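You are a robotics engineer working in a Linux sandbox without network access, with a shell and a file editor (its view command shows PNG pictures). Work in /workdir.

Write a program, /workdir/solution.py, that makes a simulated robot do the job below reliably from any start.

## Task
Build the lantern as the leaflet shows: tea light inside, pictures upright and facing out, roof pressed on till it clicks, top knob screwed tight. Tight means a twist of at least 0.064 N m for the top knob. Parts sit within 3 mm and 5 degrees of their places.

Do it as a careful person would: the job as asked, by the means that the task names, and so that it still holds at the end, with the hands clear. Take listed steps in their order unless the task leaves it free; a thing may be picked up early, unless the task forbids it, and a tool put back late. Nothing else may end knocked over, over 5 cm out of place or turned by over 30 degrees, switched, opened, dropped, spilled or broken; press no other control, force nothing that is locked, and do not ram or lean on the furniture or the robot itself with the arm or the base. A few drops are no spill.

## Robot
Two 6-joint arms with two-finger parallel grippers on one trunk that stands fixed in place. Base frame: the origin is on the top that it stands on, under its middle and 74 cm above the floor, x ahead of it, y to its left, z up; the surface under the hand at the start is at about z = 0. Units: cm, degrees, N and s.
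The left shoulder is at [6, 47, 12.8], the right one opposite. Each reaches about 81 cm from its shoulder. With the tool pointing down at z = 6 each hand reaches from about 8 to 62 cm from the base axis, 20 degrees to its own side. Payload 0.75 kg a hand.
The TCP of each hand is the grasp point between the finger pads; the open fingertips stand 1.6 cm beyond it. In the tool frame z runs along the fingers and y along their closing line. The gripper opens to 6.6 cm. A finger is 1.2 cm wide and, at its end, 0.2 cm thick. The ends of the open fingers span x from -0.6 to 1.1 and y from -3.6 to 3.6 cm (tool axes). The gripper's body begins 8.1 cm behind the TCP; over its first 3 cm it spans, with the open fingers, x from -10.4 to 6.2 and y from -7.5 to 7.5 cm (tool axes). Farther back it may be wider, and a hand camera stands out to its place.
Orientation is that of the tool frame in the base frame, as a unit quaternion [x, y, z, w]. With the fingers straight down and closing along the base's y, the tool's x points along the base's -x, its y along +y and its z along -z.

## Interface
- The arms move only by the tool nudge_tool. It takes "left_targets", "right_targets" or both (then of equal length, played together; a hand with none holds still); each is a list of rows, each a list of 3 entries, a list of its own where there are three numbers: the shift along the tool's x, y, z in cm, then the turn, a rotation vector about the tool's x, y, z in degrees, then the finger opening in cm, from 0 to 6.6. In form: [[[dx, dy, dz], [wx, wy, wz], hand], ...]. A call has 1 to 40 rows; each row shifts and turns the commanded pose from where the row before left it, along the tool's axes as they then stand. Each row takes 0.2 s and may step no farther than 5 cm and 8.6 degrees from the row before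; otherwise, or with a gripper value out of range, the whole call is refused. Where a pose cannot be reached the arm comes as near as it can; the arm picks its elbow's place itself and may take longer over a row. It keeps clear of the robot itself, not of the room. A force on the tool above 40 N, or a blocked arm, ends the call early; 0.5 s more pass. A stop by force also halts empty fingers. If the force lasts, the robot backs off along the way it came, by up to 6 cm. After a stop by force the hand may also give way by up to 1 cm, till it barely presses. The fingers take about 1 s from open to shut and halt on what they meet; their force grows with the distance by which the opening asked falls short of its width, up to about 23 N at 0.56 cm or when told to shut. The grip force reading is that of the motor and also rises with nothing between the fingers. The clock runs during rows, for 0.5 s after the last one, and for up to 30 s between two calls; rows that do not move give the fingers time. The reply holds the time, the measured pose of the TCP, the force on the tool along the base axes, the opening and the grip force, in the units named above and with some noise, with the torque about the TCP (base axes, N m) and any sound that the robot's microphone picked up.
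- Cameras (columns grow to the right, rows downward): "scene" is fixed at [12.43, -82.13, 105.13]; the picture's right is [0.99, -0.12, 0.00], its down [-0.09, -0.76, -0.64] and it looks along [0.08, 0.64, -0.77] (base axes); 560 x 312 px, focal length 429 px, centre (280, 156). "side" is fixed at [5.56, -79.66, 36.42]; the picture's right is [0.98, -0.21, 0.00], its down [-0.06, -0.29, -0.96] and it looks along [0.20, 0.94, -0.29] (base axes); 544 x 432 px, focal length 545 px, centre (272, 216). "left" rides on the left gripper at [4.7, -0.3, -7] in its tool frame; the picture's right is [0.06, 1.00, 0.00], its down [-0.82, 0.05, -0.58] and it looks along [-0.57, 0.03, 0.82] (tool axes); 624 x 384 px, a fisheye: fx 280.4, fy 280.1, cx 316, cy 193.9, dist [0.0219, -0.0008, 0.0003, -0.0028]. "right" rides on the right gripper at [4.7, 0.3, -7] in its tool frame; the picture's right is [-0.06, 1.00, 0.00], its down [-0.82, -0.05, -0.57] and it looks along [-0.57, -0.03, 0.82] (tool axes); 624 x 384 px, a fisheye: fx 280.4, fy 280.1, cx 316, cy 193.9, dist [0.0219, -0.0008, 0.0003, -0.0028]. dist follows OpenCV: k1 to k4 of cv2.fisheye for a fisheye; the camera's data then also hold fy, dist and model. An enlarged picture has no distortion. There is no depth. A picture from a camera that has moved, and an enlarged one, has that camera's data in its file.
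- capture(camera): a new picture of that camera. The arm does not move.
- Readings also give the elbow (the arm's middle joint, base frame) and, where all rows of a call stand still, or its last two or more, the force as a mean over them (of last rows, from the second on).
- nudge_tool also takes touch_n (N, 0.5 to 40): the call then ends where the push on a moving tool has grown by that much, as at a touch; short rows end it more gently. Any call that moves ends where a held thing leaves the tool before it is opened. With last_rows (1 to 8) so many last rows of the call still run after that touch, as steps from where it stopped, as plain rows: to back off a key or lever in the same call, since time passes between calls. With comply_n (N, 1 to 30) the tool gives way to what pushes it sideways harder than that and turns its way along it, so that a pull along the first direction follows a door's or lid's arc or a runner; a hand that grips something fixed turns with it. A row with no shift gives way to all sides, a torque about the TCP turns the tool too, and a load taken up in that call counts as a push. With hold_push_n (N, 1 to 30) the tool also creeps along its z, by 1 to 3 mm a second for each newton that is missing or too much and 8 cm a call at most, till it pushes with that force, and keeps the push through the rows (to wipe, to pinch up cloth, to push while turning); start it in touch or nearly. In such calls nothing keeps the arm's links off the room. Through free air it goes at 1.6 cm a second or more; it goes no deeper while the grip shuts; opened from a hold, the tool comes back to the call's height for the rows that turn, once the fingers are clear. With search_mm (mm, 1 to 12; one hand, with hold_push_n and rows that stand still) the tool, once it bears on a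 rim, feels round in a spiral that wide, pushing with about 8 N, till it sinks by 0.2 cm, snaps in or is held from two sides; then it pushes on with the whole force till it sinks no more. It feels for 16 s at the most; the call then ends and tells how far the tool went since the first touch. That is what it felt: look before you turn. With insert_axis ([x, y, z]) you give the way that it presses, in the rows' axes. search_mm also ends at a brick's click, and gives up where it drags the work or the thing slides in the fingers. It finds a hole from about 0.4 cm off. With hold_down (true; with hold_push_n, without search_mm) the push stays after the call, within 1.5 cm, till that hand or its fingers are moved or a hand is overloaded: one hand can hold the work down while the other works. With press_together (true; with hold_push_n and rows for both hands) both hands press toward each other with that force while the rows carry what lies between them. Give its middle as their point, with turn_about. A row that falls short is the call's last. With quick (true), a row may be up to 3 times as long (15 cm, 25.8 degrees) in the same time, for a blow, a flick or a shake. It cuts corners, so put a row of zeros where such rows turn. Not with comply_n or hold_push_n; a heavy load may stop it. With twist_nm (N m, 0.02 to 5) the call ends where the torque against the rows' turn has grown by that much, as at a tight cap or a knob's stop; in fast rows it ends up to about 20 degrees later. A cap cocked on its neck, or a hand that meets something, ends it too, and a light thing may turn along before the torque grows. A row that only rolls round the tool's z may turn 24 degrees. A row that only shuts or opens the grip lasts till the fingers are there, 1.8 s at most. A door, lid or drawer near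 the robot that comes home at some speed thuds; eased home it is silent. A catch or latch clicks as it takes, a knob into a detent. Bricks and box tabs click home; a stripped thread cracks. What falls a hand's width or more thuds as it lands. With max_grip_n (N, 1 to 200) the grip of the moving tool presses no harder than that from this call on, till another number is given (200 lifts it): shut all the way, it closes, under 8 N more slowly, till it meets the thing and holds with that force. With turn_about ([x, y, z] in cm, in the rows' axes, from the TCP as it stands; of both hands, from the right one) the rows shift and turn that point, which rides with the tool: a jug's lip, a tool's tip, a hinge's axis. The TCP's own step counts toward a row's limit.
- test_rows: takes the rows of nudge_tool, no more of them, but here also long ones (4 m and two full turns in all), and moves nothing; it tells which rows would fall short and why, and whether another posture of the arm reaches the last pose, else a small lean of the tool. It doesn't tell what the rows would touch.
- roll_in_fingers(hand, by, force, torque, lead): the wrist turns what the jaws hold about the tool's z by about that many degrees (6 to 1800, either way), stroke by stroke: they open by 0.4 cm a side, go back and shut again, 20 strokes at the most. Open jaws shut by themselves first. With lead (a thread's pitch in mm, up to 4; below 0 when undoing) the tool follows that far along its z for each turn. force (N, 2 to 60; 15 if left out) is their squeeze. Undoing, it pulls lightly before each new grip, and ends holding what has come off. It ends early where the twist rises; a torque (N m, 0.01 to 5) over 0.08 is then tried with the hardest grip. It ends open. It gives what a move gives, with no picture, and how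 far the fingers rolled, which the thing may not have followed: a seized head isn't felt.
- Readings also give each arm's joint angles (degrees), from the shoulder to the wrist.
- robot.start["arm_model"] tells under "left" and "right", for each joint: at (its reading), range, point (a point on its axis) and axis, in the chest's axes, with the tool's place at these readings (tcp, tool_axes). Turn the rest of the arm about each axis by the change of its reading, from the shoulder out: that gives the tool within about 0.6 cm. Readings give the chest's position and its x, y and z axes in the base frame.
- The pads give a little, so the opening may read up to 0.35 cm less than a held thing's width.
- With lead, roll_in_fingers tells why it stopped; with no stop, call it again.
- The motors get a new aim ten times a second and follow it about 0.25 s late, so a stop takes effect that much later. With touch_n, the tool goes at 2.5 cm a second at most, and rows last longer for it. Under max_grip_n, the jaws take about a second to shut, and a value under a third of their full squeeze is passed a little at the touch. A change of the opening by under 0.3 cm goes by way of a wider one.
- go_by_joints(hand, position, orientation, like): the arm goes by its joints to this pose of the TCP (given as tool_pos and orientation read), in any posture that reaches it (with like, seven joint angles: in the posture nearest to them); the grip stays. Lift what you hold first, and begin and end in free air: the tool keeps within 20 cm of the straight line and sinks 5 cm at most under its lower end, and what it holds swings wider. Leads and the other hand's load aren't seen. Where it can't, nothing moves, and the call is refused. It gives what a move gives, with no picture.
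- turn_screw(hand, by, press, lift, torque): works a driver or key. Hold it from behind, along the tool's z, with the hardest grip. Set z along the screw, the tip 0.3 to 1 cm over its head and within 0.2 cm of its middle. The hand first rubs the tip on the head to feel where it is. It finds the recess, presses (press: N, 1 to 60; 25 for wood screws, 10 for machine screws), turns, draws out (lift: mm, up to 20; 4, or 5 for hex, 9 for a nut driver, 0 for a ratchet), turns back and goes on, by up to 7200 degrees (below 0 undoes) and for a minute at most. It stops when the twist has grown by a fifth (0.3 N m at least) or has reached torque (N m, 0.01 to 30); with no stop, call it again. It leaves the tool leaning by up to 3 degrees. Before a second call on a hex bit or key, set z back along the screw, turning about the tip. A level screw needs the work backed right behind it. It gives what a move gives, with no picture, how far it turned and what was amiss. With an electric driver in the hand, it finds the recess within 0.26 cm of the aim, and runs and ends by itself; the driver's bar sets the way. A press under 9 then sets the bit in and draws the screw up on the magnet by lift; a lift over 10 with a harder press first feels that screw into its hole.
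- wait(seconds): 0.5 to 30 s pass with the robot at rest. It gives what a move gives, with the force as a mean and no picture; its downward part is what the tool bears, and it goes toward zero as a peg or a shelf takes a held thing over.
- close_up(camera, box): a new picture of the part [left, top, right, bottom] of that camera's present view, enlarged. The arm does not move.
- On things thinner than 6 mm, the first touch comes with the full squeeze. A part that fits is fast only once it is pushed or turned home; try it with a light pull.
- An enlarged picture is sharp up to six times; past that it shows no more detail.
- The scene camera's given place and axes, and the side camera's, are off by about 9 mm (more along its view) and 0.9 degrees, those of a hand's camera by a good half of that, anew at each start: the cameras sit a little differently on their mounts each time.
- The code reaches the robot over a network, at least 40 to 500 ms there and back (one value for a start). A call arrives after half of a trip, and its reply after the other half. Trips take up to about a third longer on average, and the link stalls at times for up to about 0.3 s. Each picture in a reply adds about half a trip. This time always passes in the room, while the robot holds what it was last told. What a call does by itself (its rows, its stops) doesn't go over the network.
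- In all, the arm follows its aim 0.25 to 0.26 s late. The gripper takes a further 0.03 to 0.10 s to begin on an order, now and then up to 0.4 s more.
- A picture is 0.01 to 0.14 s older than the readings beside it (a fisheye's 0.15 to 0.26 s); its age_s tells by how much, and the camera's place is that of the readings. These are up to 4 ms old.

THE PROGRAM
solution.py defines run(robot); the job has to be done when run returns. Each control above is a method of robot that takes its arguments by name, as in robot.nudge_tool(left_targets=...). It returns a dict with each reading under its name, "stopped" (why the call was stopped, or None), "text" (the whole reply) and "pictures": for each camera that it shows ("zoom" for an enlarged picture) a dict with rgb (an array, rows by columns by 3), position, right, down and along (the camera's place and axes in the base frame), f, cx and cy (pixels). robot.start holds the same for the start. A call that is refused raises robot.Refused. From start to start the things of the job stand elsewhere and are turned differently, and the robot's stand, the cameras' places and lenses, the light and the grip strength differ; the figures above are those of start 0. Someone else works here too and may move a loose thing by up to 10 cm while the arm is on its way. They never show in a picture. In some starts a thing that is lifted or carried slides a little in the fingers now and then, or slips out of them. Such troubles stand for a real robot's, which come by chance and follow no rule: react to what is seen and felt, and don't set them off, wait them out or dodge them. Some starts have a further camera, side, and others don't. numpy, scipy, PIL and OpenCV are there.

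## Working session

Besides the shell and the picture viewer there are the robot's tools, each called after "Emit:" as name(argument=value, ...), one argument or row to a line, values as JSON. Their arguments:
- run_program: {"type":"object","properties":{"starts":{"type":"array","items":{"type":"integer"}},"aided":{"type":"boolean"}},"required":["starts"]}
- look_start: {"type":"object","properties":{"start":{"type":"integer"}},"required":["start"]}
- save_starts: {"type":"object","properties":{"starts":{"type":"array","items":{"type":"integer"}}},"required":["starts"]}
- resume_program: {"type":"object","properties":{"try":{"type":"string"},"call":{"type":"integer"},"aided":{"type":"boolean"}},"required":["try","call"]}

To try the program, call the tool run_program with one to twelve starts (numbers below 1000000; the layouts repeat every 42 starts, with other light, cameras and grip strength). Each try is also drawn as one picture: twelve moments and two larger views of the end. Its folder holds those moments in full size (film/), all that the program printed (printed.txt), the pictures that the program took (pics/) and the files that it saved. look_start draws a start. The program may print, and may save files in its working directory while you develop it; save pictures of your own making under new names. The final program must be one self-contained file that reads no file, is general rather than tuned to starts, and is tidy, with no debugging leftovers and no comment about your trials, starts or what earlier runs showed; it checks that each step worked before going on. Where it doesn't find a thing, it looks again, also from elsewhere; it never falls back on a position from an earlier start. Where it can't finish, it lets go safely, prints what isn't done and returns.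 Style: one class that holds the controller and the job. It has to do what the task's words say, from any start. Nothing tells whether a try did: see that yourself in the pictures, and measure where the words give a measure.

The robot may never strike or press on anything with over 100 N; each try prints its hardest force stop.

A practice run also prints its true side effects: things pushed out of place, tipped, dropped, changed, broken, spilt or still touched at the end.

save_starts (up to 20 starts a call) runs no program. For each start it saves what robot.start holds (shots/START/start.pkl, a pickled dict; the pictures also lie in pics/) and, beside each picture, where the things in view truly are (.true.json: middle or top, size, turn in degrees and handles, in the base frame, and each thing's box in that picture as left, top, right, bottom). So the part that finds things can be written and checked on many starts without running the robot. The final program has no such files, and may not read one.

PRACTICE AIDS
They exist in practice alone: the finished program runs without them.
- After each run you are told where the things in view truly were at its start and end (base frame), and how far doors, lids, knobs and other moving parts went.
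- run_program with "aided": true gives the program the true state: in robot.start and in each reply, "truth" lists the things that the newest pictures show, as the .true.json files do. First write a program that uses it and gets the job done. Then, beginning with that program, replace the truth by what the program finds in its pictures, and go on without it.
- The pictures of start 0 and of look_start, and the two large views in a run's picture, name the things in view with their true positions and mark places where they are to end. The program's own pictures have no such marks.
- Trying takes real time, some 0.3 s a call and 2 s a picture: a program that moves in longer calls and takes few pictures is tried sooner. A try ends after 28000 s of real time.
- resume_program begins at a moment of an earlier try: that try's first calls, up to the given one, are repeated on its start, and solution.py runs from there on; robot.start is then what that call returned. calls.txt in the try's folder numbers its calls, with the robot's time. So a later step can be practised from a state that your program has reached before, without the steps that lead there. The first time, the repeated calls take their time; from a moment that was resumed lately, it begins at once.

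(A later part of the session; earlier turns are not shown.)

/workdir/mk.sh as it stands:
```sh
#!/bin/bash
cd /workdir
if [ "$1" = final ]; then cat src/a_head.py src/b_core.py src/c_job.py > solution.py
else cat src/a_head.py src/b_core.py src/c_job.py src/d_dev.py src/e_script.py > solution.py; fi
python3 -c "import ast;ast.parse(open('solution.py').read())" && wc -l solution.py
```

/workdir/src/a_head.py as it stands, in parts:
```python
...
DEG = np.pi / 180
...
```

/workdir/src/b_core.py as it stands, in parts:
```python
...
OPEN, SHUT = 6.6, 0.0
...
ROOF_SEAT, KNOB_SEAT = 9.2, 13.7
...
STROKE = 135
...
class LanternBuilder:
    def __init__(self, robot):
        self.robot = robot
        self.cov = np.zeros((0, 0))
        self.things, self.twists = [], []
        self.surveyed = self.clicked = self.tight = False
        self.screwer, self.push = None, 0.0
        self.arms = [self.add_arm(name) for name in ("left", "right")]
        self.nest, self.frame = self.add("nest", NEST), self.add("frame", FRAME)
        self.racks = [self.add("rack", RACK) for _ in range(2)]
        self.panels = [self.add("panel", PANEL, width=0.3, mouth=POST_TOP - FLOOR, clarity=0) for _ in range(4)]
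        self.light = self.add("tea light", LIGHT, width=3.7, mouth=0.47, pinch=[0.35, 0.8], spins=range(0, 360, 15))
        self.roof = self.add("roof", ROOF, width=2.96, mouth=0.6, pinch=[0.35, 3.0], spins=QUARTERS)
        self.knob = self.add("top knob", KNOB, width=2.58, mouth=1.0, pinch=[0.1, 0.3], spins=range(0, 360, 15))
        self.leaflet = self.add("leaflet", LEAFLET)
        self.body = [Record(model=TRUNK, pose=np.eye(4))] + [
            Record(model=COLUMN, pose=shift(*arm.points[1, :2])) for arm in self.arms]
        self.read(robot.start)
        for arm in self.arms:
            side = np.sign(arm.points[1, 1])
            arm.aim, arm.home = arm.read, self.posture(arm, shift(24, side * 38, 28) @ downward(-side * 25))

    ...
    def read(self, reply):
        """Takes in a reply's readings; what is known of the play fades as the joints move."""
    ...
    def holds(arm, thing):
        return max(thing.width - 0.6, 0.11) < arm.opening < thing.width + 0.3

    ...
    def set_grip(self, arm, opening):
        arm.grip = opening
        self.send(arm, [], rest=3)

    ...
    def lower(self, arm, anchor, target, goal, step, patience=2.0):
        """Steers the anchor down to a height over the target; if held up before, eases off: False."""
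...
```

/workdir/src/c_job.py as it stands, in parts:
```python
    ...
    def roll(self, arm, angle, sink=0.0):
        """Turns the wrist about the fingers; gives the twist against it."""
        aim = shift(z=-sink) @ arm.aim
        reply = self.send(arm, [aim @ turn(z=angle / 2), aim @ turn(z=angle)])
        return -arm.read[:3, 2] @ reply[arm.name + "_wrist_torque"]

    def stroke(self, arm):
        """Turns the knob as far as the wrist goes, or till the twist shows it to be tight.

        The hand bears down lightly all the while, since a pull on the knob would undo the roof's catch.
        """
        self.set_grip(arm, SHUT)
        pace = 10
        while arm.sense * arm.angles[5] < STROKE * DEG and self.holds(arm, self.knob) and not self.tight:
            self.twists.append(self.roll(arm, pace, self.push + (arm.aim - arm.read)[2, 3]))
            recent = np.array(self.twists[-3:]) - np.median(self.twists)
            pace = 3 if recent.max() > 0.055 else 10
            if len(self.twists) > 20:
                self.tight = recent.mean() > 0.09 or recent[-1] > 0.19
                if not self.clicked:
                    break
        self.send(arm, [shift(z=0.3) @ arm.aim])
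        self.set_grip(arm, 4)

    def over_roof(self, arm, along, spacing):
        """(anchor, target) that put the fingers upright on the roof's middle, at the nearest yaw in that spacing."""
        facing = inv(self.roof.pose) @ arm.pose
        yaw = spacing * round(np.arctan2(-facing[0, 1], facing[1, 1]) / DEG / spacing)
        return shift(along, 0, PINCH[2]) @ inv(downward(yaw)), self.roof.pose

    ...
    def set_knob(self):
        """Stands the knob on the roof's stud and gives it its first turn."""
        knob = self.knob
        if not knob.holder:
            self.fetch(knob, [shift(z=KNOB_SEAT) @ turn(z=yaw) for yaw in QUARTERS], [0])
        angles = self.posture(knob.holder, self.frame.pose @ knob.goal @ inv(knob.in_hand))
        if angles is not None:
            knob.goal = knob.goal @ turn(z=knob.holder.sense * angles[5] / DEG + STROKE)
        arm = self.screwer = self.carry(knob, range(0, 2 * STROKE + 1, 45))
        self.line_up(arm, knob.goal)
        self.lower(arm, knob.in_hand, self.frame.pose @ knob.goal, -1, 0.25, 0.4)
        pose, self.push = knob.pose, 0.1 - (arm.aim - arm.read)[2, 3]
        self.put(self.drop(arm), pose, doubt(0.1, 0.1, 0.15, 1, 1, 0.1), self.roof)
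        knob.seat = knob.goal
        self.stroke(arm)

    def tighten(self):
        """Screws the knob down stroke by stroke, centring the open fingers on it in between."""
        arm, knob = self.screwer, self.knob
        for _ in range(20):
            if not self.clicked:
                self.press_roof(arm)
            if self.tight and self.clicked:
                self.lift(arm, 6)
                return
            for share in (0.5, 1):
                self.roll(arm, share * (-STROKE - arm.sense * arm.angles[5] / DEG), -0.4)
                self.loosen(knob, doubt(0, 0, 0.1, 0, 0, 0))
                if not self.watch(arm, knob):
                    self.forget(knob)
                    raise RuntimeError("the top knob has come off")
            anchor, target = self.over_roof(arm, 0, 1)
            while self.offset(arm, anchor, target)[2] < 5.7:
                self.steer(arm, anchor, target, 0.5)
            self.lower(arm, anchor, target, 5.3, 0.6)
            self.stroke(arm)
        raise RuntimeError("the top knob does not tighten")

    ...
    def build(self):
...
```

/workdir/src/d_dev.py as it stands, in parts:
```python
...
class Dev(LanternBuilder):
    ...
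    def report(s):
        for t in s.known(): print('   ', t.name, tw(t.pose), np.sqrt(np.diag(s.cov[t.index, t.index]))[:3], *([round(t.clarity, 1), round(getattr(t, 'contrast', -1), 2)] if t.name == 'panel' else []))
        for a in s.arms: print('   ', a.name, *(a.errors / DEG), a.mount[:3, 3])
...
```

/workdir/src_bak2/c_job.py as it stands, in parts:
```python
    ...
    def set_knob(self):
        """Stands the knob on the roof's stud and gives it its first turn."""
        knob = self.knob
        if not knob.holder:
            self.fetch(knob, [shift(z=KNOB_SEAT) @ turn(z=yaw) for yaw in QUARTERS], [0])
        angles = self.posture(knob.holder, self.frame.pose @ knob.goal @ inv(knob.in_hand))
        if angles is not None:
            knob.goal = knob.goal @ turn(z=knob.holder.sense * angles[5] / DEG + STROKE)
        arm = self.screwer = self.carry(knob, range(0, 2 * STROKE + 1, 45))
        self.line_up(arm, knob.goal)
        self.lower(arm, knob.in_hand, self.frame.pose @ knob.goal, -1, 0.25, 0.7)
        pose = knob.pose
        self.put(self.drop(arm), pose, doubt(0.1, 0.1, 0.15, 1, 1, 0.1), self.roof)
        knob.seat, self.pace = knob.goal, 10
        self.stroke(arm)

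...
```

```bash
cd /workdir && python3 - <<'EOF'
def sub(path, old, new):
    s = open(path).read(); assert s.count(old) == 1, (path, old, s.count(old)); open(path, 'w').write(s.replace(old, new))
b, c = 'src/b_core.py', 'src/c_job.py'
s = open(c).read()
i = s.index('    def stroke(self'); j = s.index('    def over_roof(self')
s = s[:i] + '''    def stroke(self, arm):
        """Turns the knob as far as the wrist goes, or till the twist shows it to be tight.

        The hand sinks with the thread, since a pull on the knob would undo the roof's catch.
        """
        self.set_grip(arm, SHUT)
        pace = brisk = 30 if self.thread_left() > 0.45 else 10
        while arm.sense * arm.angles[5] < (STROKE - 3) * DEG and self.holds(arm, self.knob) and not self.tight:
            pace = min(pace, STROKE - arm.sense * arm.angles[5] / DEG)
            self.twists.append(self.roll(arm, pace, pace / 1500))
            recent = np.array(self.twists[-3:]) - np.median(self.twists)
            pace = 1 if recent[-1] > 0.1 else 3 if recent.max() > 0.055 else brisk
            if len(self.twists) > 20:
                self.tight = recent.mean() > 0.09
                if not self.clicked:
                    break
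        self.set_grip(arm, 4)

    def thread_left(self):
        return (inv(self.roof.pose) @ self.knob.pose)[2, 3] - (KNOB_SEAT - ROOF_SEAT)

''' + s[j:]
open(c, 'w').write(s)
sub(c, '''        pose, self.push = knob.pose, 0.1 - (arm.aim - arm.read)[2, 3]
''', '''        pose = knob.pose
''')
sub(c, "self.lower(arm, anchor, target, 5.3, 0.6)", "self.lower(arm, anchor, target, 5.2, 0.6)")
sub(b, "        self.screwer, self.push = None, 0.0\n", "        self.screwer = None\n")
EOF
cat > src/e_script.py <<'EOF'
RESUME = None
def script(s):
    s.build(); s.report()
EOF
./mk.sh; cat > summ.sh <<'EOF'
#!/bin/bash
for d in "$@"; do echo "=== $d"; grep -E "Setback|heard|tight True|route spare|press_roof|Not done|is built|Error|^calls|^  \[" $d/printed.txt | cut -c1-200 | head -${N:-25}; done
EOF
chmod +x summ.sh
```

```text
1426 solution.py
```

Emit:
run_program(
  starts=[3,4,6,7,8,9,10,11,12,13,14,15],
  aided=true,
)

```text
start 3: the program ran to its end; ended at 1125 s after 627 calls; force stops 0; side effects: none; picture: runs/030_start3/film.png
truly, at the start (base frame, cm): electric tea light middle [35.3, -6.7, 2.0], turned -45.0 degrees; picture panel middle [29.5, 30.0, 4.4], turned -90.0 degrees; picture panel middle [29.5, 20.0, 4.4], turned -90.0 degrees; picture panel middle [29.5, -10.0, 4.4], turned -90.0 degrees; picture panel middle [29.5, -20.0, 4.4], turned -90.0 degrees; lantern roof middle [17.4, 29.3, 2.8], turned -148.0 degrees; top knob middle [11.8, 8.8, 1.7], turned 28.0 degrees; lantern frame middle [24.5, 5.0, 5.1], turned -90.0 degrees; leaflet middle [54.2, -1.8, 13.3], turned -87.0 degrees
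truly, at the end (base frame, cm): electric tea light middle [24.6, 5.0, 3.8], turned 60.0 degrees; picture panel middle [24.6, 8.8, 5.8], turned 179.0 degrees; picture panel middle [28.3, 5.0, 5.8], turned 89.0 degrees; picture panel middle [24.5, 1.2, 5.8], turned -1.0 degrees; picture panel middle [20.7, 5.0, 5.8], turned -91.0 degrees; lantern roof middle [24.5, 5.0, 11.9], turned 180.0 degrees; top knob middle [24.5, 5.0, 15.4], turned 105.0 degrees; lantern frame middle [24.5, 5.0, 5.1], turned -91.0 degrees
.1, -3.6, 2.4] 3.97
    st[589] -0.41 off [ 0.04 -0.13  5.63 -0.34 -0.03  0.14] lag [-0.18 -0.12  0.41] F [1.1, -4.3, 2.4] 3.97
    st[590] -0.26 off [-0.   -0.09  5.27 -0.4   0.07  0.19] lag [-0.17 -0.09  0.51] F [1.6, -3.0, 2.5] 3.97
    st[591] -0.20 off [ 0.09  0.03  5.11  0.04 -0.19  0.19] lag [-0.25 -0.16  0.47] F [2.2, -4.5, 2.3] 3.97
## [591] stroke knob [-0.01  0.02  4.75 -0.01  0.09] tips [0.09 0.03 5.11] lag [-0.25 -0.16  0.47]
     twists 3 2 1 4 4 0 1 4 1 3 4 4 6 2 8 2 0 5 4 3 6 5 1 5 1 0 4 11 15 13 tips [-0.09 -0.03  5.05] tight True
   TRUE top knob [24.5, 5.0, 15.4] yaw 105.0 tilt 0
    st[624]  1.00 off [-0.04  0.19  0.45  0.5   0.28  0.06] lag [-0.09 -0.26  0.97] F [-1.9, 5.9, -3.8] 3.93
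    st[625]  5.00 off [ 0.08  0.09  5.7   0.35 -0.06  0.19] lag [-0.19 -0.27  0.73] F [-4.1, 7.7, -4.6] 3.93
== checkpoint s9 call 625 clock 1112.1
   TRUE electric tea light [24.6, 5.0, 3.8] yaw 60.0 tilt 0
   TRUE picture panel [24.6, 8.8, 5.8] yaw 179.0 tilt 0
   TRUE picture panel [28.3, 5.0, 5.8] yaw 89.0 tilt 0
   TRUE picture panel [24.5, 1.2, 5.8] yaw -1.0 tilt 0
   TRUE picture panel [20.7, 5.0, 5.8] yaw -91.0 tilt 0
   TRUE lantern roof [24.5, 5.0, 11.9] yaw 180.0 tilt 0
   TRUE top knob [24.5, 5.0, 15.4] yaw 105.0 tilt 0
   TRUE lantern frame [24.5, 5.0, 5.1] yaw -91.0 tilt 0
The lantern is built.
    nest [24.01  5.65 -0.02  0.16 -0.05  0.7 ] [0.1  0.09 0.02]
    frame [24.13  5.76 -0.04  0.08  0.09  0.41] [0.1  0.09 0.02]
    rack [28.82 25.7   0.01 -0.02 -0.04  0.62] [0.1  0.09 0.02]
    rack [ 29.26 -14.34   0.01  -0.01   0.01   0.6 ] [0.11 0.09 0.02]
    panel [27.93  5.67  1.74  0.08  0.09  0.76] [0.11 0.11 0.04] 4.1 0.75
    panel [24.06  9.45  1.75  0.13  0.01 90.68] [0.1  0.11 0.04] 4.4 0.54
    panel [  20.28    5.62    1.75   -0.14    0.13 -179.27] [0.11 0.1  0.04] 4.0 0.43
    panel [ 24.17   1.8    1.74  -0.01   0.13 -89.28] [0.1  0.11 0.04] 4.7 0.65
    tea light [ 24.07   5.59   1.74  -0.01   0.13 -89.24] [0.1  0.11 0.04]
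    roof [24.09  5.68  9.11  0.03 -0.2   0.77] [0.09 0.08 0.02]
    top knob [24.06  5.7  13.86 -0.11 -0.11 69.58] [0.07 0.1  0.02]
    leaflet [44.25 -1.25  0.    0.    0.    3.  ] [1.   1.   0.02]
    left [ 0.22 -0.16  0.1  -2.86  2.09  0.71] [ 0.    0.01  0.63 -0.01 -0.04 -0.  ] [-0.  0. -0.  0. -0. -0.] [ 4.61  0.1  -6.49]
    right [-0.93  0.08  0.33  5.04 -0.52  0.84] [ 0.   -0.33  0.1  -0.73  0.78 -0.  ] [ 0.02  0.02  0.01 -0.02  0.01  0.02] [ 4.47  0.42 -7.27]
calls 627 pictures 114 cpu 45 clock 1124.6

start 4: the program ran to its end; ended at 176 s after 50 calls; force stops 0; side effects: none; picture: runs/030_start4/film.png
truly, at the start (base frame, cm): electric tea light middle [17.5, -18.7, 2.0], turned -150.0 degrees; picture panel middle [29.5, 25.0, 4.4], turned -90.0 degrees; picture panel middle [29.5, 15.0, 4.4], turned -90.0 degrees; picture panel middle [29.5, -15.0, 4.4], turned -90.0 degrees; picture panel middle [29.5, -25.0, 4.4], turned -90.0 degrees; lantern roof middle [24.7, 36.8, 2.8], turned -159.0 degrees; top knob middle [11.4, 0.8, 1.7], turned 112.0 degrees; leaflet middle [42.9, -2.6, 13.3], turned -90.0 degrees; lantern frame middle [24.5, 0.0, 5.1], turned -90.0 degrees; stock carton middle [61.5, -54.0, 5.5], turned -85.0 degrees
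truly, at the end (base frame, cm): electric tea light middle [17.5, -18.7, 2.0], turned -150.0 degrees; picture panel middle [29.5, 25.0, 4.4], turned -90.0 degrees; picture panel middle [29.5, 15.0, 4.4], turned -90.0 degrees; picture panel middle [29.5, -15.0, 4.4], turned -90.0 degrees; picture panel middle [29.5, -25.0, 4.4], turned -90.0 degrees; lantern roof middle [24.7, 36.8, 2.8], turned -159.0 degrees; top knob middle [11.4, 0.8, 1.7], turned 112.0 degrees; lantern frame middle [24.5, 0.0, 5.1], turned -90.0 degrees; leaflet middle [42.9, -2.6, 13.3], turned -90.0 degrees
panel     NO sup 0.55 n 58 chi 34 [ 0.31 -0.35  0.55  0.03  0.18  0.82]
   Traceback (most recent call last):
     File "solution.py", line 1369, in go
       try: step(*a)
            ~~~~^^^^
     File "solution.py", line 1013, in survey
       raise RuntimeError("the frame or the panels can't be made out")
   RuntimeError: the frame or the panels can't be made out
   
Setback: the frame or the panels can't be made out
== checkpoint b50 call 50 clock 175.3
   TRUE electric tea light [17.5, -18.7, 2.0] yaw -150.0 tilt 0
   TRUE picture panel [29.5, 25.0, 4.4] yaw -90.0 tilt 0
   TRUE picture panel [29.5, 15.0, 4.4] yaw -90.0 tilt 0
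   TRUE picture panel [29.5, -15.0, 4.4] yaw -90.0 tilt 0
   TRUE picture panel [29.5, -25.0, 4.4] yaw -90.0 tilt 0
   TRUE lantern roof [24.7, 36.8, 2.8] yaw -159.0 tilt 0
   TRUE top knob [11.4, 0.8, 1.7] yaw 112.0 tilt 0
   TRUE lantern frame [24.5, 0.0, 5.1] yaw -90.0 tilt 0
   Traceback (most recent call last):
     File "solution.py", line 1369, in go
       try: step(*a)
            ~~~~^^^^
     File "solution.py", line 1373, in back_off
       s.keep(f'b{s.robot.n}'); s.truth(); super().back_off(); s.truth()
                                           ~~~~~~~~~~~~~~~~^^
     File "solution.py", line 1215, in back_off
       ceiling = 21 if norm((arm.pose - self.frame.pose)[:2, 3]) < 10 else 14
                             ~~~~~~~~~^~~~~~~~~~~~~~~~~
   TypeError: unsupported operand type(s) for -: 'float' and 'NoneType'
   
Traceback (most recent call last):
  File "solution.py", line 1418, in run
    script(s)
    ~~~~~~^^^
  File "solution.py", line 1426, in script
    s.build(); s.report()
    ~~~~~~~^^
  File "solution.py", line 1309, in build
    self.attempt(self.back_off)
    ~~~~~~~~~~~~^^^^^^^^^^^^^^^
  File "solution.py", line 1371, in attempt
    return super().attempt(go)
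           ~~~~~~~~~~~~~~~^^^^
  File "solution.py", line 1298, in attempt
    step(*arguments)
    ~~~~^^^^^^^^^^^^
  File "solution.py", line 1369, in go
    try: step(*a)
         ~~~~^^^^
  File "solution.py", line 1373, in back_off
    s.keep(f'b{s.robot.n}'); s.truth(); super().back_off(); s.truth()
                                        ~~~~~~~~~~~~~~~~^^
  File "solution.py", line 1215, in back_off
    ceiling = 21 if norm((arm.pose - self.frame.pose)[:2, 3]) < 10 else 14
                          ~~~~~~~~~^~~~~~~~~~~~~~~~~
TypeError: unsupported operand type(s) for -: 'float' and 'NoneType'

calls 50 pictures 24 cpu 13 clock 175.3

start 6: the program ran to its end; ended at 1085 s after 679 calls; force stops 0; side effects: none; picture: runs/030_start6/film.png
truly, at the start (base frame, cm): electric tea light middle [4.9, 11.1, 2.0], turned 128.0 degrees; picture panel middle [19.5, 25.0, 4.4], turned -90.0 degrees; picture panel middle [19.5, 15.0, 4.4], turned -90.0 degrees; picture panel middle [19.5, -15.0, 4.4], turned -90.0 degrees; picture panel middle [19.5, -25.0, 4.4], turned -90.0 degrees; lantern roof middle [27.9, 38.3, 2.8], turned -18.0 degrees; top knob middle [26.0, 1.6, 1.7], turned -104.0 degrees; leaflet middle [43.7, -7.5, 13.3], turned -80.0 degrees; lantern frame middle [14.5, 0.0, 5.1], turned -90.0 degrees
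truly, at the end (base frame, cm): electric tea light middle [14.5, 0.1, 3.8], turned 136.0 degrees; picture panel middle [14.5, 3.8, 5.8], turned 180.0 degrees; picture panel middle [18.3, 0.0, 5.8], turned 90.0 degrees; picture panel middle [14.5, -3.8, 5.8], turned 0.0 degrees; picture panel middle [10.7, 0.1, 5.8], turned -90.0 degrees; lantern roof middle [14.5, 0.0, 11.9], turned 0.0 degrees; top knob middle [14.5, 0.0, 15.4], turned -146.0 degrees; stock carton middle [51.5, -54.0, 5.5], turned -85.0 degrees; filament spool middle [51.5, 54.0, 3.3], turned 36.0 degrees; leaflet middle [43.7, -7.5, 13.3], turned -80.0 degrees
3  0.81] F [-0.2, 1.0, 0.6] 3.97
    st[643] -0.46 off [ 0.02 -0.21  5.78 -0.63 -0.17  0.23] lag [-0.06  0.18  0.54] F [0.7, -4.7, 4.4] 3.97
    st[644] -0.35 off [-0.02 -0.14  5.42 -0.58 -0.02  0.26] lag [-0.03  0.15  0.55] F [0.9, -4.9, 3.6] 3.97
    st[645] -0.20 off [ 0.04 -0.1   5.19 -0.37 -0.17  0.16] lag [-0.07  0.18  0.58] F [0.3, 3.6, -0.6] 3.97
## [645] stroke knob [-0.01  0.    4.71 -0.33  0.06] tips [ 0.04 -0.1   5.19] lag [-0.07  0.18  0.58]
     twists 5 5 2 1 3 5 3 5 2 2 5 6 7 5 4 4 4 4 1 4 2 -2 4 2 4 12 15 11 tips [0.11 0.01 5.03] tight True
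   TRUE top knob [14.5, 0.0, 15.4] yaw -146.0 tilt 0
    st[676]  1.00 off [-0.05  0.17  0.53  0.72  0.05 -0.19] lag [-0.1  -0.08  1.04] F [-1.5, 10.8, -4.5] 4.01
    st[677]  5.00 off [-0.03  0.1   5.64  0.11 -0.05 -0.31] lag [-0.09 -0.1   0.94] F [-2.2, 12.7, -6.4] 4.01
== checkpoint s9 call 677 clock 1072.2
   TRUE electric tea light [14.5, 0.1, 3.8] yaw 136.0 tilt 0
   TRUE picture panel [14.5, 3.8, 5.8] yaw 180.0 tilt 0
   TRUE picture panel [18.3, 0.0, 5.8] yaw 90.0 tilt 0
   TRUE picture panel [14.5, -3.8, 5.8] yaw 0.0 tilt 0
   TRUE picture panel [10.7, 0.1, 5.8] yaw -90.0 tilt 0
   TRUE lantern roof [14.5, 0.0, 11.9] yaw 0.0 tilt 0
   TRUE top knob [14.5, 0.0, 15.4] yaw -146.0 tilt 0
   TRUE lantern frame [14.5, 0.0, 5.1] yaw -90.0 tilt 0
The lantern is built.
    nest [14.42 -0.11 -0.01  0.16 -0.35 -0.88] [0.1  0.08 0.02]
    frame [14.55  0.02 -0.04  0.05 -0.03 -1.15] [0.1  0.09 0.02]
    rack [19.72 19.88  0.   -0.07 -0.13 -0.73] [0.11 0.09 0.02]
    rack [ 19.16 -20.15   0.01  -0.02   0.09  -0.71] [0.11 0.09 0.02]
    panel [18.32 -0.18  1.75  0.05 -0.02 -0.62] [0.12 0.11 0.04] 3.4 0.11
    panel [14.5   3.7   1.75  0.02 -0.06 89.35] [0.1  0.12 0.04] 4.0 0.08
    panel [ 10.61  -0.1    1.74  -0.04  -0.07 179.27] [0.12 0.1  0.04] 4.2 0.1
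    panel [ 14.38  -3.96   1.74   0.06   0.02 -90.81] [0.1  0.12 0.04] 3.4 0.13
    tea light [14.52 -0.08  1.74  0.05 -0.02 -0.6 ] [0.12 0.1  0.04]
    roof [14.5  -0.07  9.19 -0.06 -0.03 -0.74] [0.1  0.08 0.02]
    top knob [14.49 -0.06 13.9  -0.4   0.07 56.07] [0.08 0.1  0.03]
    leaflet [35.25 -9.5   0.    0.    0.    7.  ] [1.   1.   0.02]
    left [-0.12 -0.44  0.24  2.21 -1.16  0.9 ] [ 0.    0.2  -0.3   0.55 -0.18 -0.  ] [-0. -0.  0.  0. -0.  0.] [ 5.58 -0.17 -7.45]
    right [-1.13 -0.35  0.44  1.01  2.06  2.06] [ 0.    0.07 -0.54  0.53 -0.27 -0.  ] [ 0.   -0.   -0.01 -0.    0.    0.  ] [ 4.8   0.43 -6.57]
calls 679 pictures 123 cpu 53 clock 1085.2

start 7: the program ran to its end; ended at 1312 s after 1116 calls; force stops 0; side effects: none; picture: runs/030_start7/film.png
truly, at the start (base frame, cm): electric tea light middle [12.1, -6.2, 2.0], turned -149.0 degrees; picture panel middle [29.5, 30.0, 4.4], turned -90.0 degrees; picture panel middle [29.5, 20.0, 4.4], turned -90.0 degrees; picture panel middle [29.5, -10.0, 4.4], turned -90.0 degrees; picture panel middle [29.5, -20.0, 4.4], turned -90.0 degrees; lantern roof middle [27.7, 45.8, 2.8], turned 125.0 degrees; top knob middle [15.9, 13.3, 1.7], turned -173.0 degrees; lantern frame middle [24.5, 5.0, 5.1], turned -90.0 degrees; leaflet middle [55.2, 1.1, 13.3], turned -77.0 degrees
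truly, at the end (base frame, cm): electric tea light middle [24.5, 5.1, 3.8], turned -151.0 degrees; picture panel middle [24.6, 8.8, 5.8], turned 179.0 degrees; picture panel middle [28.3, 4.9, 5.8], turned 89.0 degrees; picture panel middle [24.4, 1.2, 5.8], turned -1.0 degrees; picture panel middle [20.7, 5.1, 5.8], turned -91.0 degrees; lantern roof middle [24.5, 5.0, 11.9], turned 89.0 degrees; top knob middle [24.5, 5.0, 15.4], turned -92.0 degrees; lantern frame middle [24.5, 5.0, 5.1], turned -91.0 degrees
.1, 0.6] 3.96
    st[1076] -0.31 off [ 0.06 -0.13  5.69 -0.46 -0.    0.3 ] lag [ 0.06 -0.    0.69] F [2.2, -4.5, 4.2] 3.96
    st[1077] -0.29 off [ 0.04 -0.12  5.37 -0.43  0.15  0.24] lag [0.07 0.01 0.72] F [2.5, -5.6, 4.1] 3.96
    st[1078] -0.20 off [ 0.12 -0.01  5.11 -0.17 -0.23  0.01] lag [-0.03 -0.03  0.77] F [2.4, -5.8, 4.0] 3.96
## [1078] stroke knob [-0.   -0.01  4.76 -0.02  0.01] tips [ 0.12 -0.01  5.11] lag [-0.03 -0.03  0.77]
     twists 1 2 4 4 3 6 8 6 1 1 4 5 2 8 4 3 5 5 1 6 0 1 2 3 5 2 4 5 7 9 11 16 tips [-0.01 -0.1   4.82] tight True
   TRUE top knob [24.5, 5.0, 15.4] yaw -92.0 tilt 0
    st[1113]  1.00 off [-0.09  0.24  0.64  0.84  0.26  0.01] lag [ 0.16 -0.17  1.26] F [-3.6, 7.7, -3.9] 3.97
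    st[1114]  5.00 off [ 0.02  0.    5.26  0.46  0.07 -0.06] lag [ 0.11 -0.06  1.65] F [-2.9, 6.4, -5.3] 3.97
== checkpoint s9 call 1114 clock 1299.7
   TRUE electric tea light [24.5, 5.1, 3.8] yaw -151.0 tilt 0
   TRUE picture panel [24.6, 8.8, 5.8] yaw 179.0 tilt 0
   TRUE picture panel [28.3, 4.9, 5.8] yaw 89.0 tilt 0
   TRUE picture panel [24.4, 1.2, 5.8] yaw -1.0 tilt 0
   TRUE picture panel [20.7, 5.1, 5.8] yaw -91.0 tilt 0
   TRUE lantern roof [24.5, 5.0, 11.9] yaw 89.0 tilt 0
   TRUE top knob [24.5, 5.0, 15.4] yaw -92.0 tilt 0
   TRUE lantern frame [24.5, 5.0, 5.1] yaw -91.0 tilt 0
The lantern is built.
    nest [24.86  4.94  0.02  0.11 -0.17  0.29] [0.11 0.08 0.02]
    frame [24.99  5.04 -0.04  0.07  0.03 -0.21] [0.11 0.08 0.02]
    rack [ 29.84 -15.03   0.04   0.1   -0.01  -0.03] [0.1  0.09 0.02]
    rack [29.72 24.94  0.01 -0.03 -0.03  0.27] [0.13 0.1  0.02]
    panel [  21.1     5.05    1.74   -0.04    0.11 -179.82] [0.12 0.1  0.04] 4.2 0.47
    panel [ 24.93   1.21   1.73   0.03   0.08 -89.75] [0.1  0.12 0.04] 8.4 1.02
    panel [28.76  5.04  1.74  0.07  0.03  0.48] [0.12 0.11 0.04] 4.3 0.52
    panel [24.88  8.86  1.74  0.08 -0.03 90.33] [0.1  0.13 0.04] 4.6 0.59
    tea light [24.91  5.02  1.74  0.07  0.03  0.55] [0.12 0.1  0.04]
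    roof [24.92  4.98  9.16  0.   -0.15  0.15] [0.11 0.08 0.02]
    top knob [24.91  4.97 13.91 -0.11 -0.12 70.73] [0.07 0.11 0.03]
    leaflet [46.5  -1.25  0.    0.    0.   11.  ] [1.   1.   0.02]
    left [-1.56  0.2   0.3   3.55 -0.36  1.4 ] [ 0.   -0.26 -0.2   0.6  -0.43  0.  ] [-0.  0. -0.  0. -0. -0.] [ 4.71 -0.46 -6.8 ]
    right [-0.33 -0.36  0.62  1.41 -1.99 -3.07] [ 0.   -0.22 -0.08  0.83  0.41  0.  ] [ 0.01 -0.   -0.01 -0.    0.01 -0.  ] [ 4.67  0.64 -6.91]
calls 1116 pictures 195 cpu 70 clock 1311.9

start 8: the program ran to its end; ended at 927 s after 633 calls; force stops 0; side effects: none; picture: runs/030_start8/film.png
truly, at the start (base frame, cm): electric tea light middle [13.6, -12.3, 2.0], turned 10.0 degrees; picture panel middle [29.5, 30.0, 4.4], turned -90.0 degrees; picture panel middle [29.5, 20.0, 4.4], turned -90.0 degrees; picture panel middle [29.5, -10.0, 4.4], turned -90.0 degrees; picture panel middle [29.5, -20.0, 4.4], turned -90.0 degrees; lantern roof middle [14.1, 25.0, 2.8], turned -55.0 degrees; top knob middle [15.1, -4.3, 1.7], turned 164.0 degrees; lantern frame middle [24.5, 5.0, 5.1], turned -90.0 degrees; leaflet middle [55.5, 11.6, 13.3], turned -100.0 degrees
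truly, at the end (base frame, cm): electric tea light middle [24.5, 4.9, 3.8], turned -82.0 degrees; picture panel middle [24.6, 8.8, 5.8], turned 179.0 degrees; picture panel middle [28.3, 4.9, 5.8], turned 89.0 degrees; picture panel middle [24.5, 1.2, 5.8], turned -1.0 degrees; picture panel middle [20.7, 5.0, 5.8], turned -91.0 degrees; lantern roof middle [24.5, 5.0, 11.9], turned -91.0 degrees; top knob middle [24.5, 5.0, 15.4], turned -129.0 degrees; lantern frame middle [24.5, 5.0, 5.1], turned -91.0 degrees; leaflet middle [55.5, 11.6, 13.3], turned -100.0 degrees
[ 0.08 -0.01  6.02  0.06  0.31  0.6 ] lag [-0.33 -0.11  0.84] F [-1.2, 2.5, -2.0] 3.94
    st[624] -0.49 off [ 0.11 -0.08  5.69 -0.13  0.18  0.56] lag [-0.42 -0.03  0.67] F [3.0, -6.1, 3.3] 3.94
    st[625] -0.29 off [-0.01 -0.13  5.27 -0.1  -0.08  0.26] lag [-0.36  0.07  0.8 ] F [3.8, -8.1, 2.8] 3.94
    st[626] -0.20 off [-0.05 -0.04  4.96  0.01 -0.01  0.07] lag [-0.33  0.06  0.91] F [3.6, -7.4, 2.2] 3.94
## [626] stroke knob [0.   0.01 4.65 0.07 0.14] tips [-0.05 -0.04  4.96] lag [-0.33  0.06  0.91]
     twists 28 tips [-0.04  0.07  4.97] tight True
   TRUE top knob [24.5, 5.0, 15.4] yaw -129.0 tilt 0
    st[630]  1.00 off [-0.04  0.17  0.44  0.51  0.27 -0.05] lag [-0.3  -0.2   1.46] F [-0.2, 1.5, -4.5] 3.95
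    st[631]  5.00 off [-0.    0.06  5.51  0.24  0.07  0.23] lag [-0.34 -0.18  1.39] F [-0.2, 1.4, -5.3] 3.95
== checkpoint s9 call 631 clock 915.3
   TRUE electric tea light [24.5, 4.9, 3.8] yaw -82.0 tilt 0
   TRUE picture panel [24.6, 8.8, 5.8] yaw 179.0 tilt 0
   TRUE picture panel [28.3, 4.9, 5.8] yaw 89.0 tilt 0
   TRUE picture panel [24.5, 1.2, 5.8] yaw -1.0 tilt 0
   TRUE picture panel [20.7, 5.0, 5.8] yaw -91.0 tilt 0
   TRUE lantern roof [24.5, 5.0, 11.9] yaw -91.0 tilt 0
   TRUE top knob [24.5, 5.0, 15.4] yaw -129.0 tilt 0
   TRUE lantern frame [24.5, 5.0, 5.1] yaw -91.0 tilt 0
The lantern is built.
    nest [24.35  5.05  0.01  0.19 -0.2  -0.11] [0.09 0.09 0.02]
    frame [24.48  5.12 -0.02  0.06 -0.   -0.61] [0.1  0.09 0.02]
    rack [29.39 25.14  0.01 -0.01 -0.07 -0.31] [0.11 0.12 0.02]
    rack [ 29.31 -14.95   0.02   0.03   0.12  -0.09] [0.11 0.09 0.02]
    panel [28.29  5.01  1.76  0.06 -0.   -0.03] [0.11 0.11 0.04] 4.0 0.43
    panel [24.44  8.85  1.77  0.05 -0.05 89.94] [0.11 0.11 0.04] 4.3 0.53
    panel [ 20.53   5.09   1.76  -0.01  -0.1  179.84] [0.11 0.11 0.04] 4.0 0.45
    panel [ 24.38   1.22   1.76   0.05   0.05 -90.11] [0.11 0.11 0.04] 4.6 0.52
    tea light [ 24.4    4.98   1.76   0.05   0.05 -90.11] [0.11 0.11 0.04]
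    roof [24.39  5.07  9.14  0.07 -0.17 -0.55] [0.09 0.08 0.02]
    top knob [24.38  5.07 13.79  0.02 -0.05 67.76] [0.08 0.09 0.03]
    leaflet [45.   12.25  0.    0.    0.   -9.  ] [1.   1.   0.02]
    left [ 1.26  0.5   0.02 -3.   -0.06 -0.9 ] [ 0.    0.04 -0.09 -0.15  0.43  0.  ] [-0.  0. -0.  0. -0.  0.] [ 4.54 -0.34 -7.48]
    right [-0.52  0.2   0.39  1.11  0.58 -0.24] [ 0.   -0.18 -0.37  0.08  0.4  -0.  ] [ 0.01  0.    0.   -0.01  0.    0.01] [ 4.76  0.02 -7.4 ]
calls 633 pictures 117 cpu 46 clock 927.0

start 9: the program ran to its end; ended at 1019 s after 654 calls; force stops 0; side effects: none; picture: runs/030_start9/film.png
truly, at the start (base frame, cm): electric tea light middle [16.2, -14.9, 2.0], turned 89.0 degrees; picture panel middle [24.5, 30.0, 4.4], turned -90.0 degrees; picture panel middle [24.5, 20.0, 4.4], turned -90.0 degrees; picture panel middle [24.5, -10.0, 4.4], turned -90.0 degrees; picture panel middle [24.5, -20.0, 4.4], turned -90.0 degrees; lantern roof middle [5.4, 20.4, 2.8], turned -169.0 degrees; top knob middle [35.4, 19.1, 1.7], turned 42.0 degrees; leaflet middle [44.6, -7.1, 13.3], turned -74.0 degrees; lantern frame middle [19.5, 5.0, 5.1], turned -90.0 degrees
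truly, at the end (base frame, cm): electric tea light middle [19.5, 4.9, 3.8], turned -93.0 degrees; picture panel middle [19.5, 8.8, 5.8], turned 179.0 degrees; picture panel middle [23.3, 5.0, 5.8], turned 89.0 degrees; picture panel middle [19.4, 1.2, 5.8], turned -1.0 degrees; picture panel middle [15.7, 5.0, 5.8], turned -91.0 degrees; lantern roof middle [19.5, 5.0, 11.9], turned 179.0 degrees; top knob middle [19.5, 5.0, 15.4], turned -133.0 degrees; stock carton middle [56.5, -49.0, 5.5], turned -85.0 degrees; lantern frame middle [19.5, 5.0, 5.1], turned -91.0 degrees; leaflet middle [44.6, -7.1, 13.3], turned -74.0 degrees
 -0.11  5.65 -0.24 -0.27 -0.01] lag [0.08 0.23 1.45] F [1.8, -6.8, 2.2] 4.04
    st[638] -0.27 off [-0.02 -0.16  5.58 -0.34 -0.33 -0.01] lag [0.1  0.3  1.25] F [2.1, -9.1, 2.1] 4.04
    st[639] -0.23 off [-0.04 -0.08  5.3  -0.4  -0.24  0.01] lag [0.12 0.25 1.3 ] F [1.9, -9.0, 2.7] 4.04
    st[640] -0.20 off [-0.02  0.    5.2  -0.27 -0.03  0.01] lag [0.13 0.21 1.2 ] F [2.1, -8.0, 2.7] 4.04
## [640] stroke knob [-0.03 -0.02  4.68 -0.02 -0.17] tips [-0.02  0.    5.2 ] lag [0.13 0.21 1.2 ]
     twists 2 6 13 10 11 17 10 16 tips [0.05 0.07 5.1 ] tight True
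   TRUE top knob [19.5, 5.0, 15.4] yaw -133.0 tilt 0
    st[651]  1.00 off [-0.09  0.19  0.46  0.81  0.04  0.06] lag [ 0.11 -0.07  1.81] F [-0.6, -0.2, -4.4] 3.97
    st[652]  5.00 off [ 0.04 -0.16  5.24  0.2   0.16 -0.41] lag [0.03 0.18 2.02] F [-0.3, -0.9, -4.8] 3.97
== checkpoint s9 call 652 clock 1008.1
   TRUE electric tea light [19.5, 4.9, 3.8] yaw -93.0 tilt 0
   TRUE picture panel [19.5, 8.8, 5.8] yaw 179.0 tilt 0
   TRUE picture panel [23.3, 5.0, 5.8] yaw 89.0 tilt 0
   TRUE picture panel [19.4, 1.2, 5.8] yaw -1.0 tilt 0
   TRUE picture panel [15.7, 5.0, 5.8] yaw -91.0 tilt 0
   TRUE lantern roof [19.5, 5.0, 11.9] yaw 179.0 tilt 0
   TRUE top knob [19.5, 5.0, 15.4] yaw -133.0 tilt 0
   TRUE lantern frame [19.5, 5.0, 5.1] yaw -91.0 tilt 0
The lantern is built.
    nest [19.25  4.85 -0.03  0.08 -0.2  -0.14] [0.09 0.08 0.02]
    frame [19.36  4.95 -0.03 -0.01  0.02 -0.66] [0.1  0.09 0.02]
    rack [24.33 24.9   0.03 -0.06  0.05 -0.25] [0.1  0.09 0.02]
    rack [ 24.27 -15.15   0.02  -0.    -0.08   0.06] [0.11 0.09 0.02]
    panel [23.08  4.86  1.75 -0.01  0.02 -0.22] [0.11 0.1  0.04] 3.3 0.38
    panel [19.24  8.69  1.75  0.01  0.02 89.78] [0.1  0.11 0.04] 3.6 0.41
    panel [ 15.43   4.91   1.75   0.03   0.01 179.65] [0.11 0.1  0.04] 3.4 0.47
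    panel [ 19.22   1.03   1.75  -0.02   0.01 -90.21] [0.1  0.11 0.04] 4.2 0.58
    tea light [ 19.26   4.88   1.75   0.03   0.01 179.88] [0.11 0.1  0.04]
    roof [19.31  4.9   9.18 -0.16  0.01 -0.25] [0.09 0.08 0.02]
    top knob [19.28  4.89 13.86 -0.16 -0.07 63.16] [0.09 0.08 0.03]
    leaflet [35.25 -8.75  0.    0.    0.   15.  ] [1.   1.   0.02]
    left [-0.7  -0.98  0.56  2.14  0.26  0.87] [ 0.    0.33 -0.38  0.83  0.06  0.  ] [-0. -0.  0.  0. -0.  0.] [ 4.83  0.19 -7.16]
    right [ 0.1   0.02  1.46 -0.61  0.25  0.72] [ 0.    0.03 -1.08 -0.06  0.94 -0.  ] [-0.01  0.02 -0.03 -0.01  0.03  0.01] [ 4.79  0.2  -7.12]
calls 654 pictures 117 cpu 52 clock 1018.6

start 10: the program ran to its end; ended at 1091 s after 677 calls; force stops 0; side effects: none; picture: runs/030_start10/film.png
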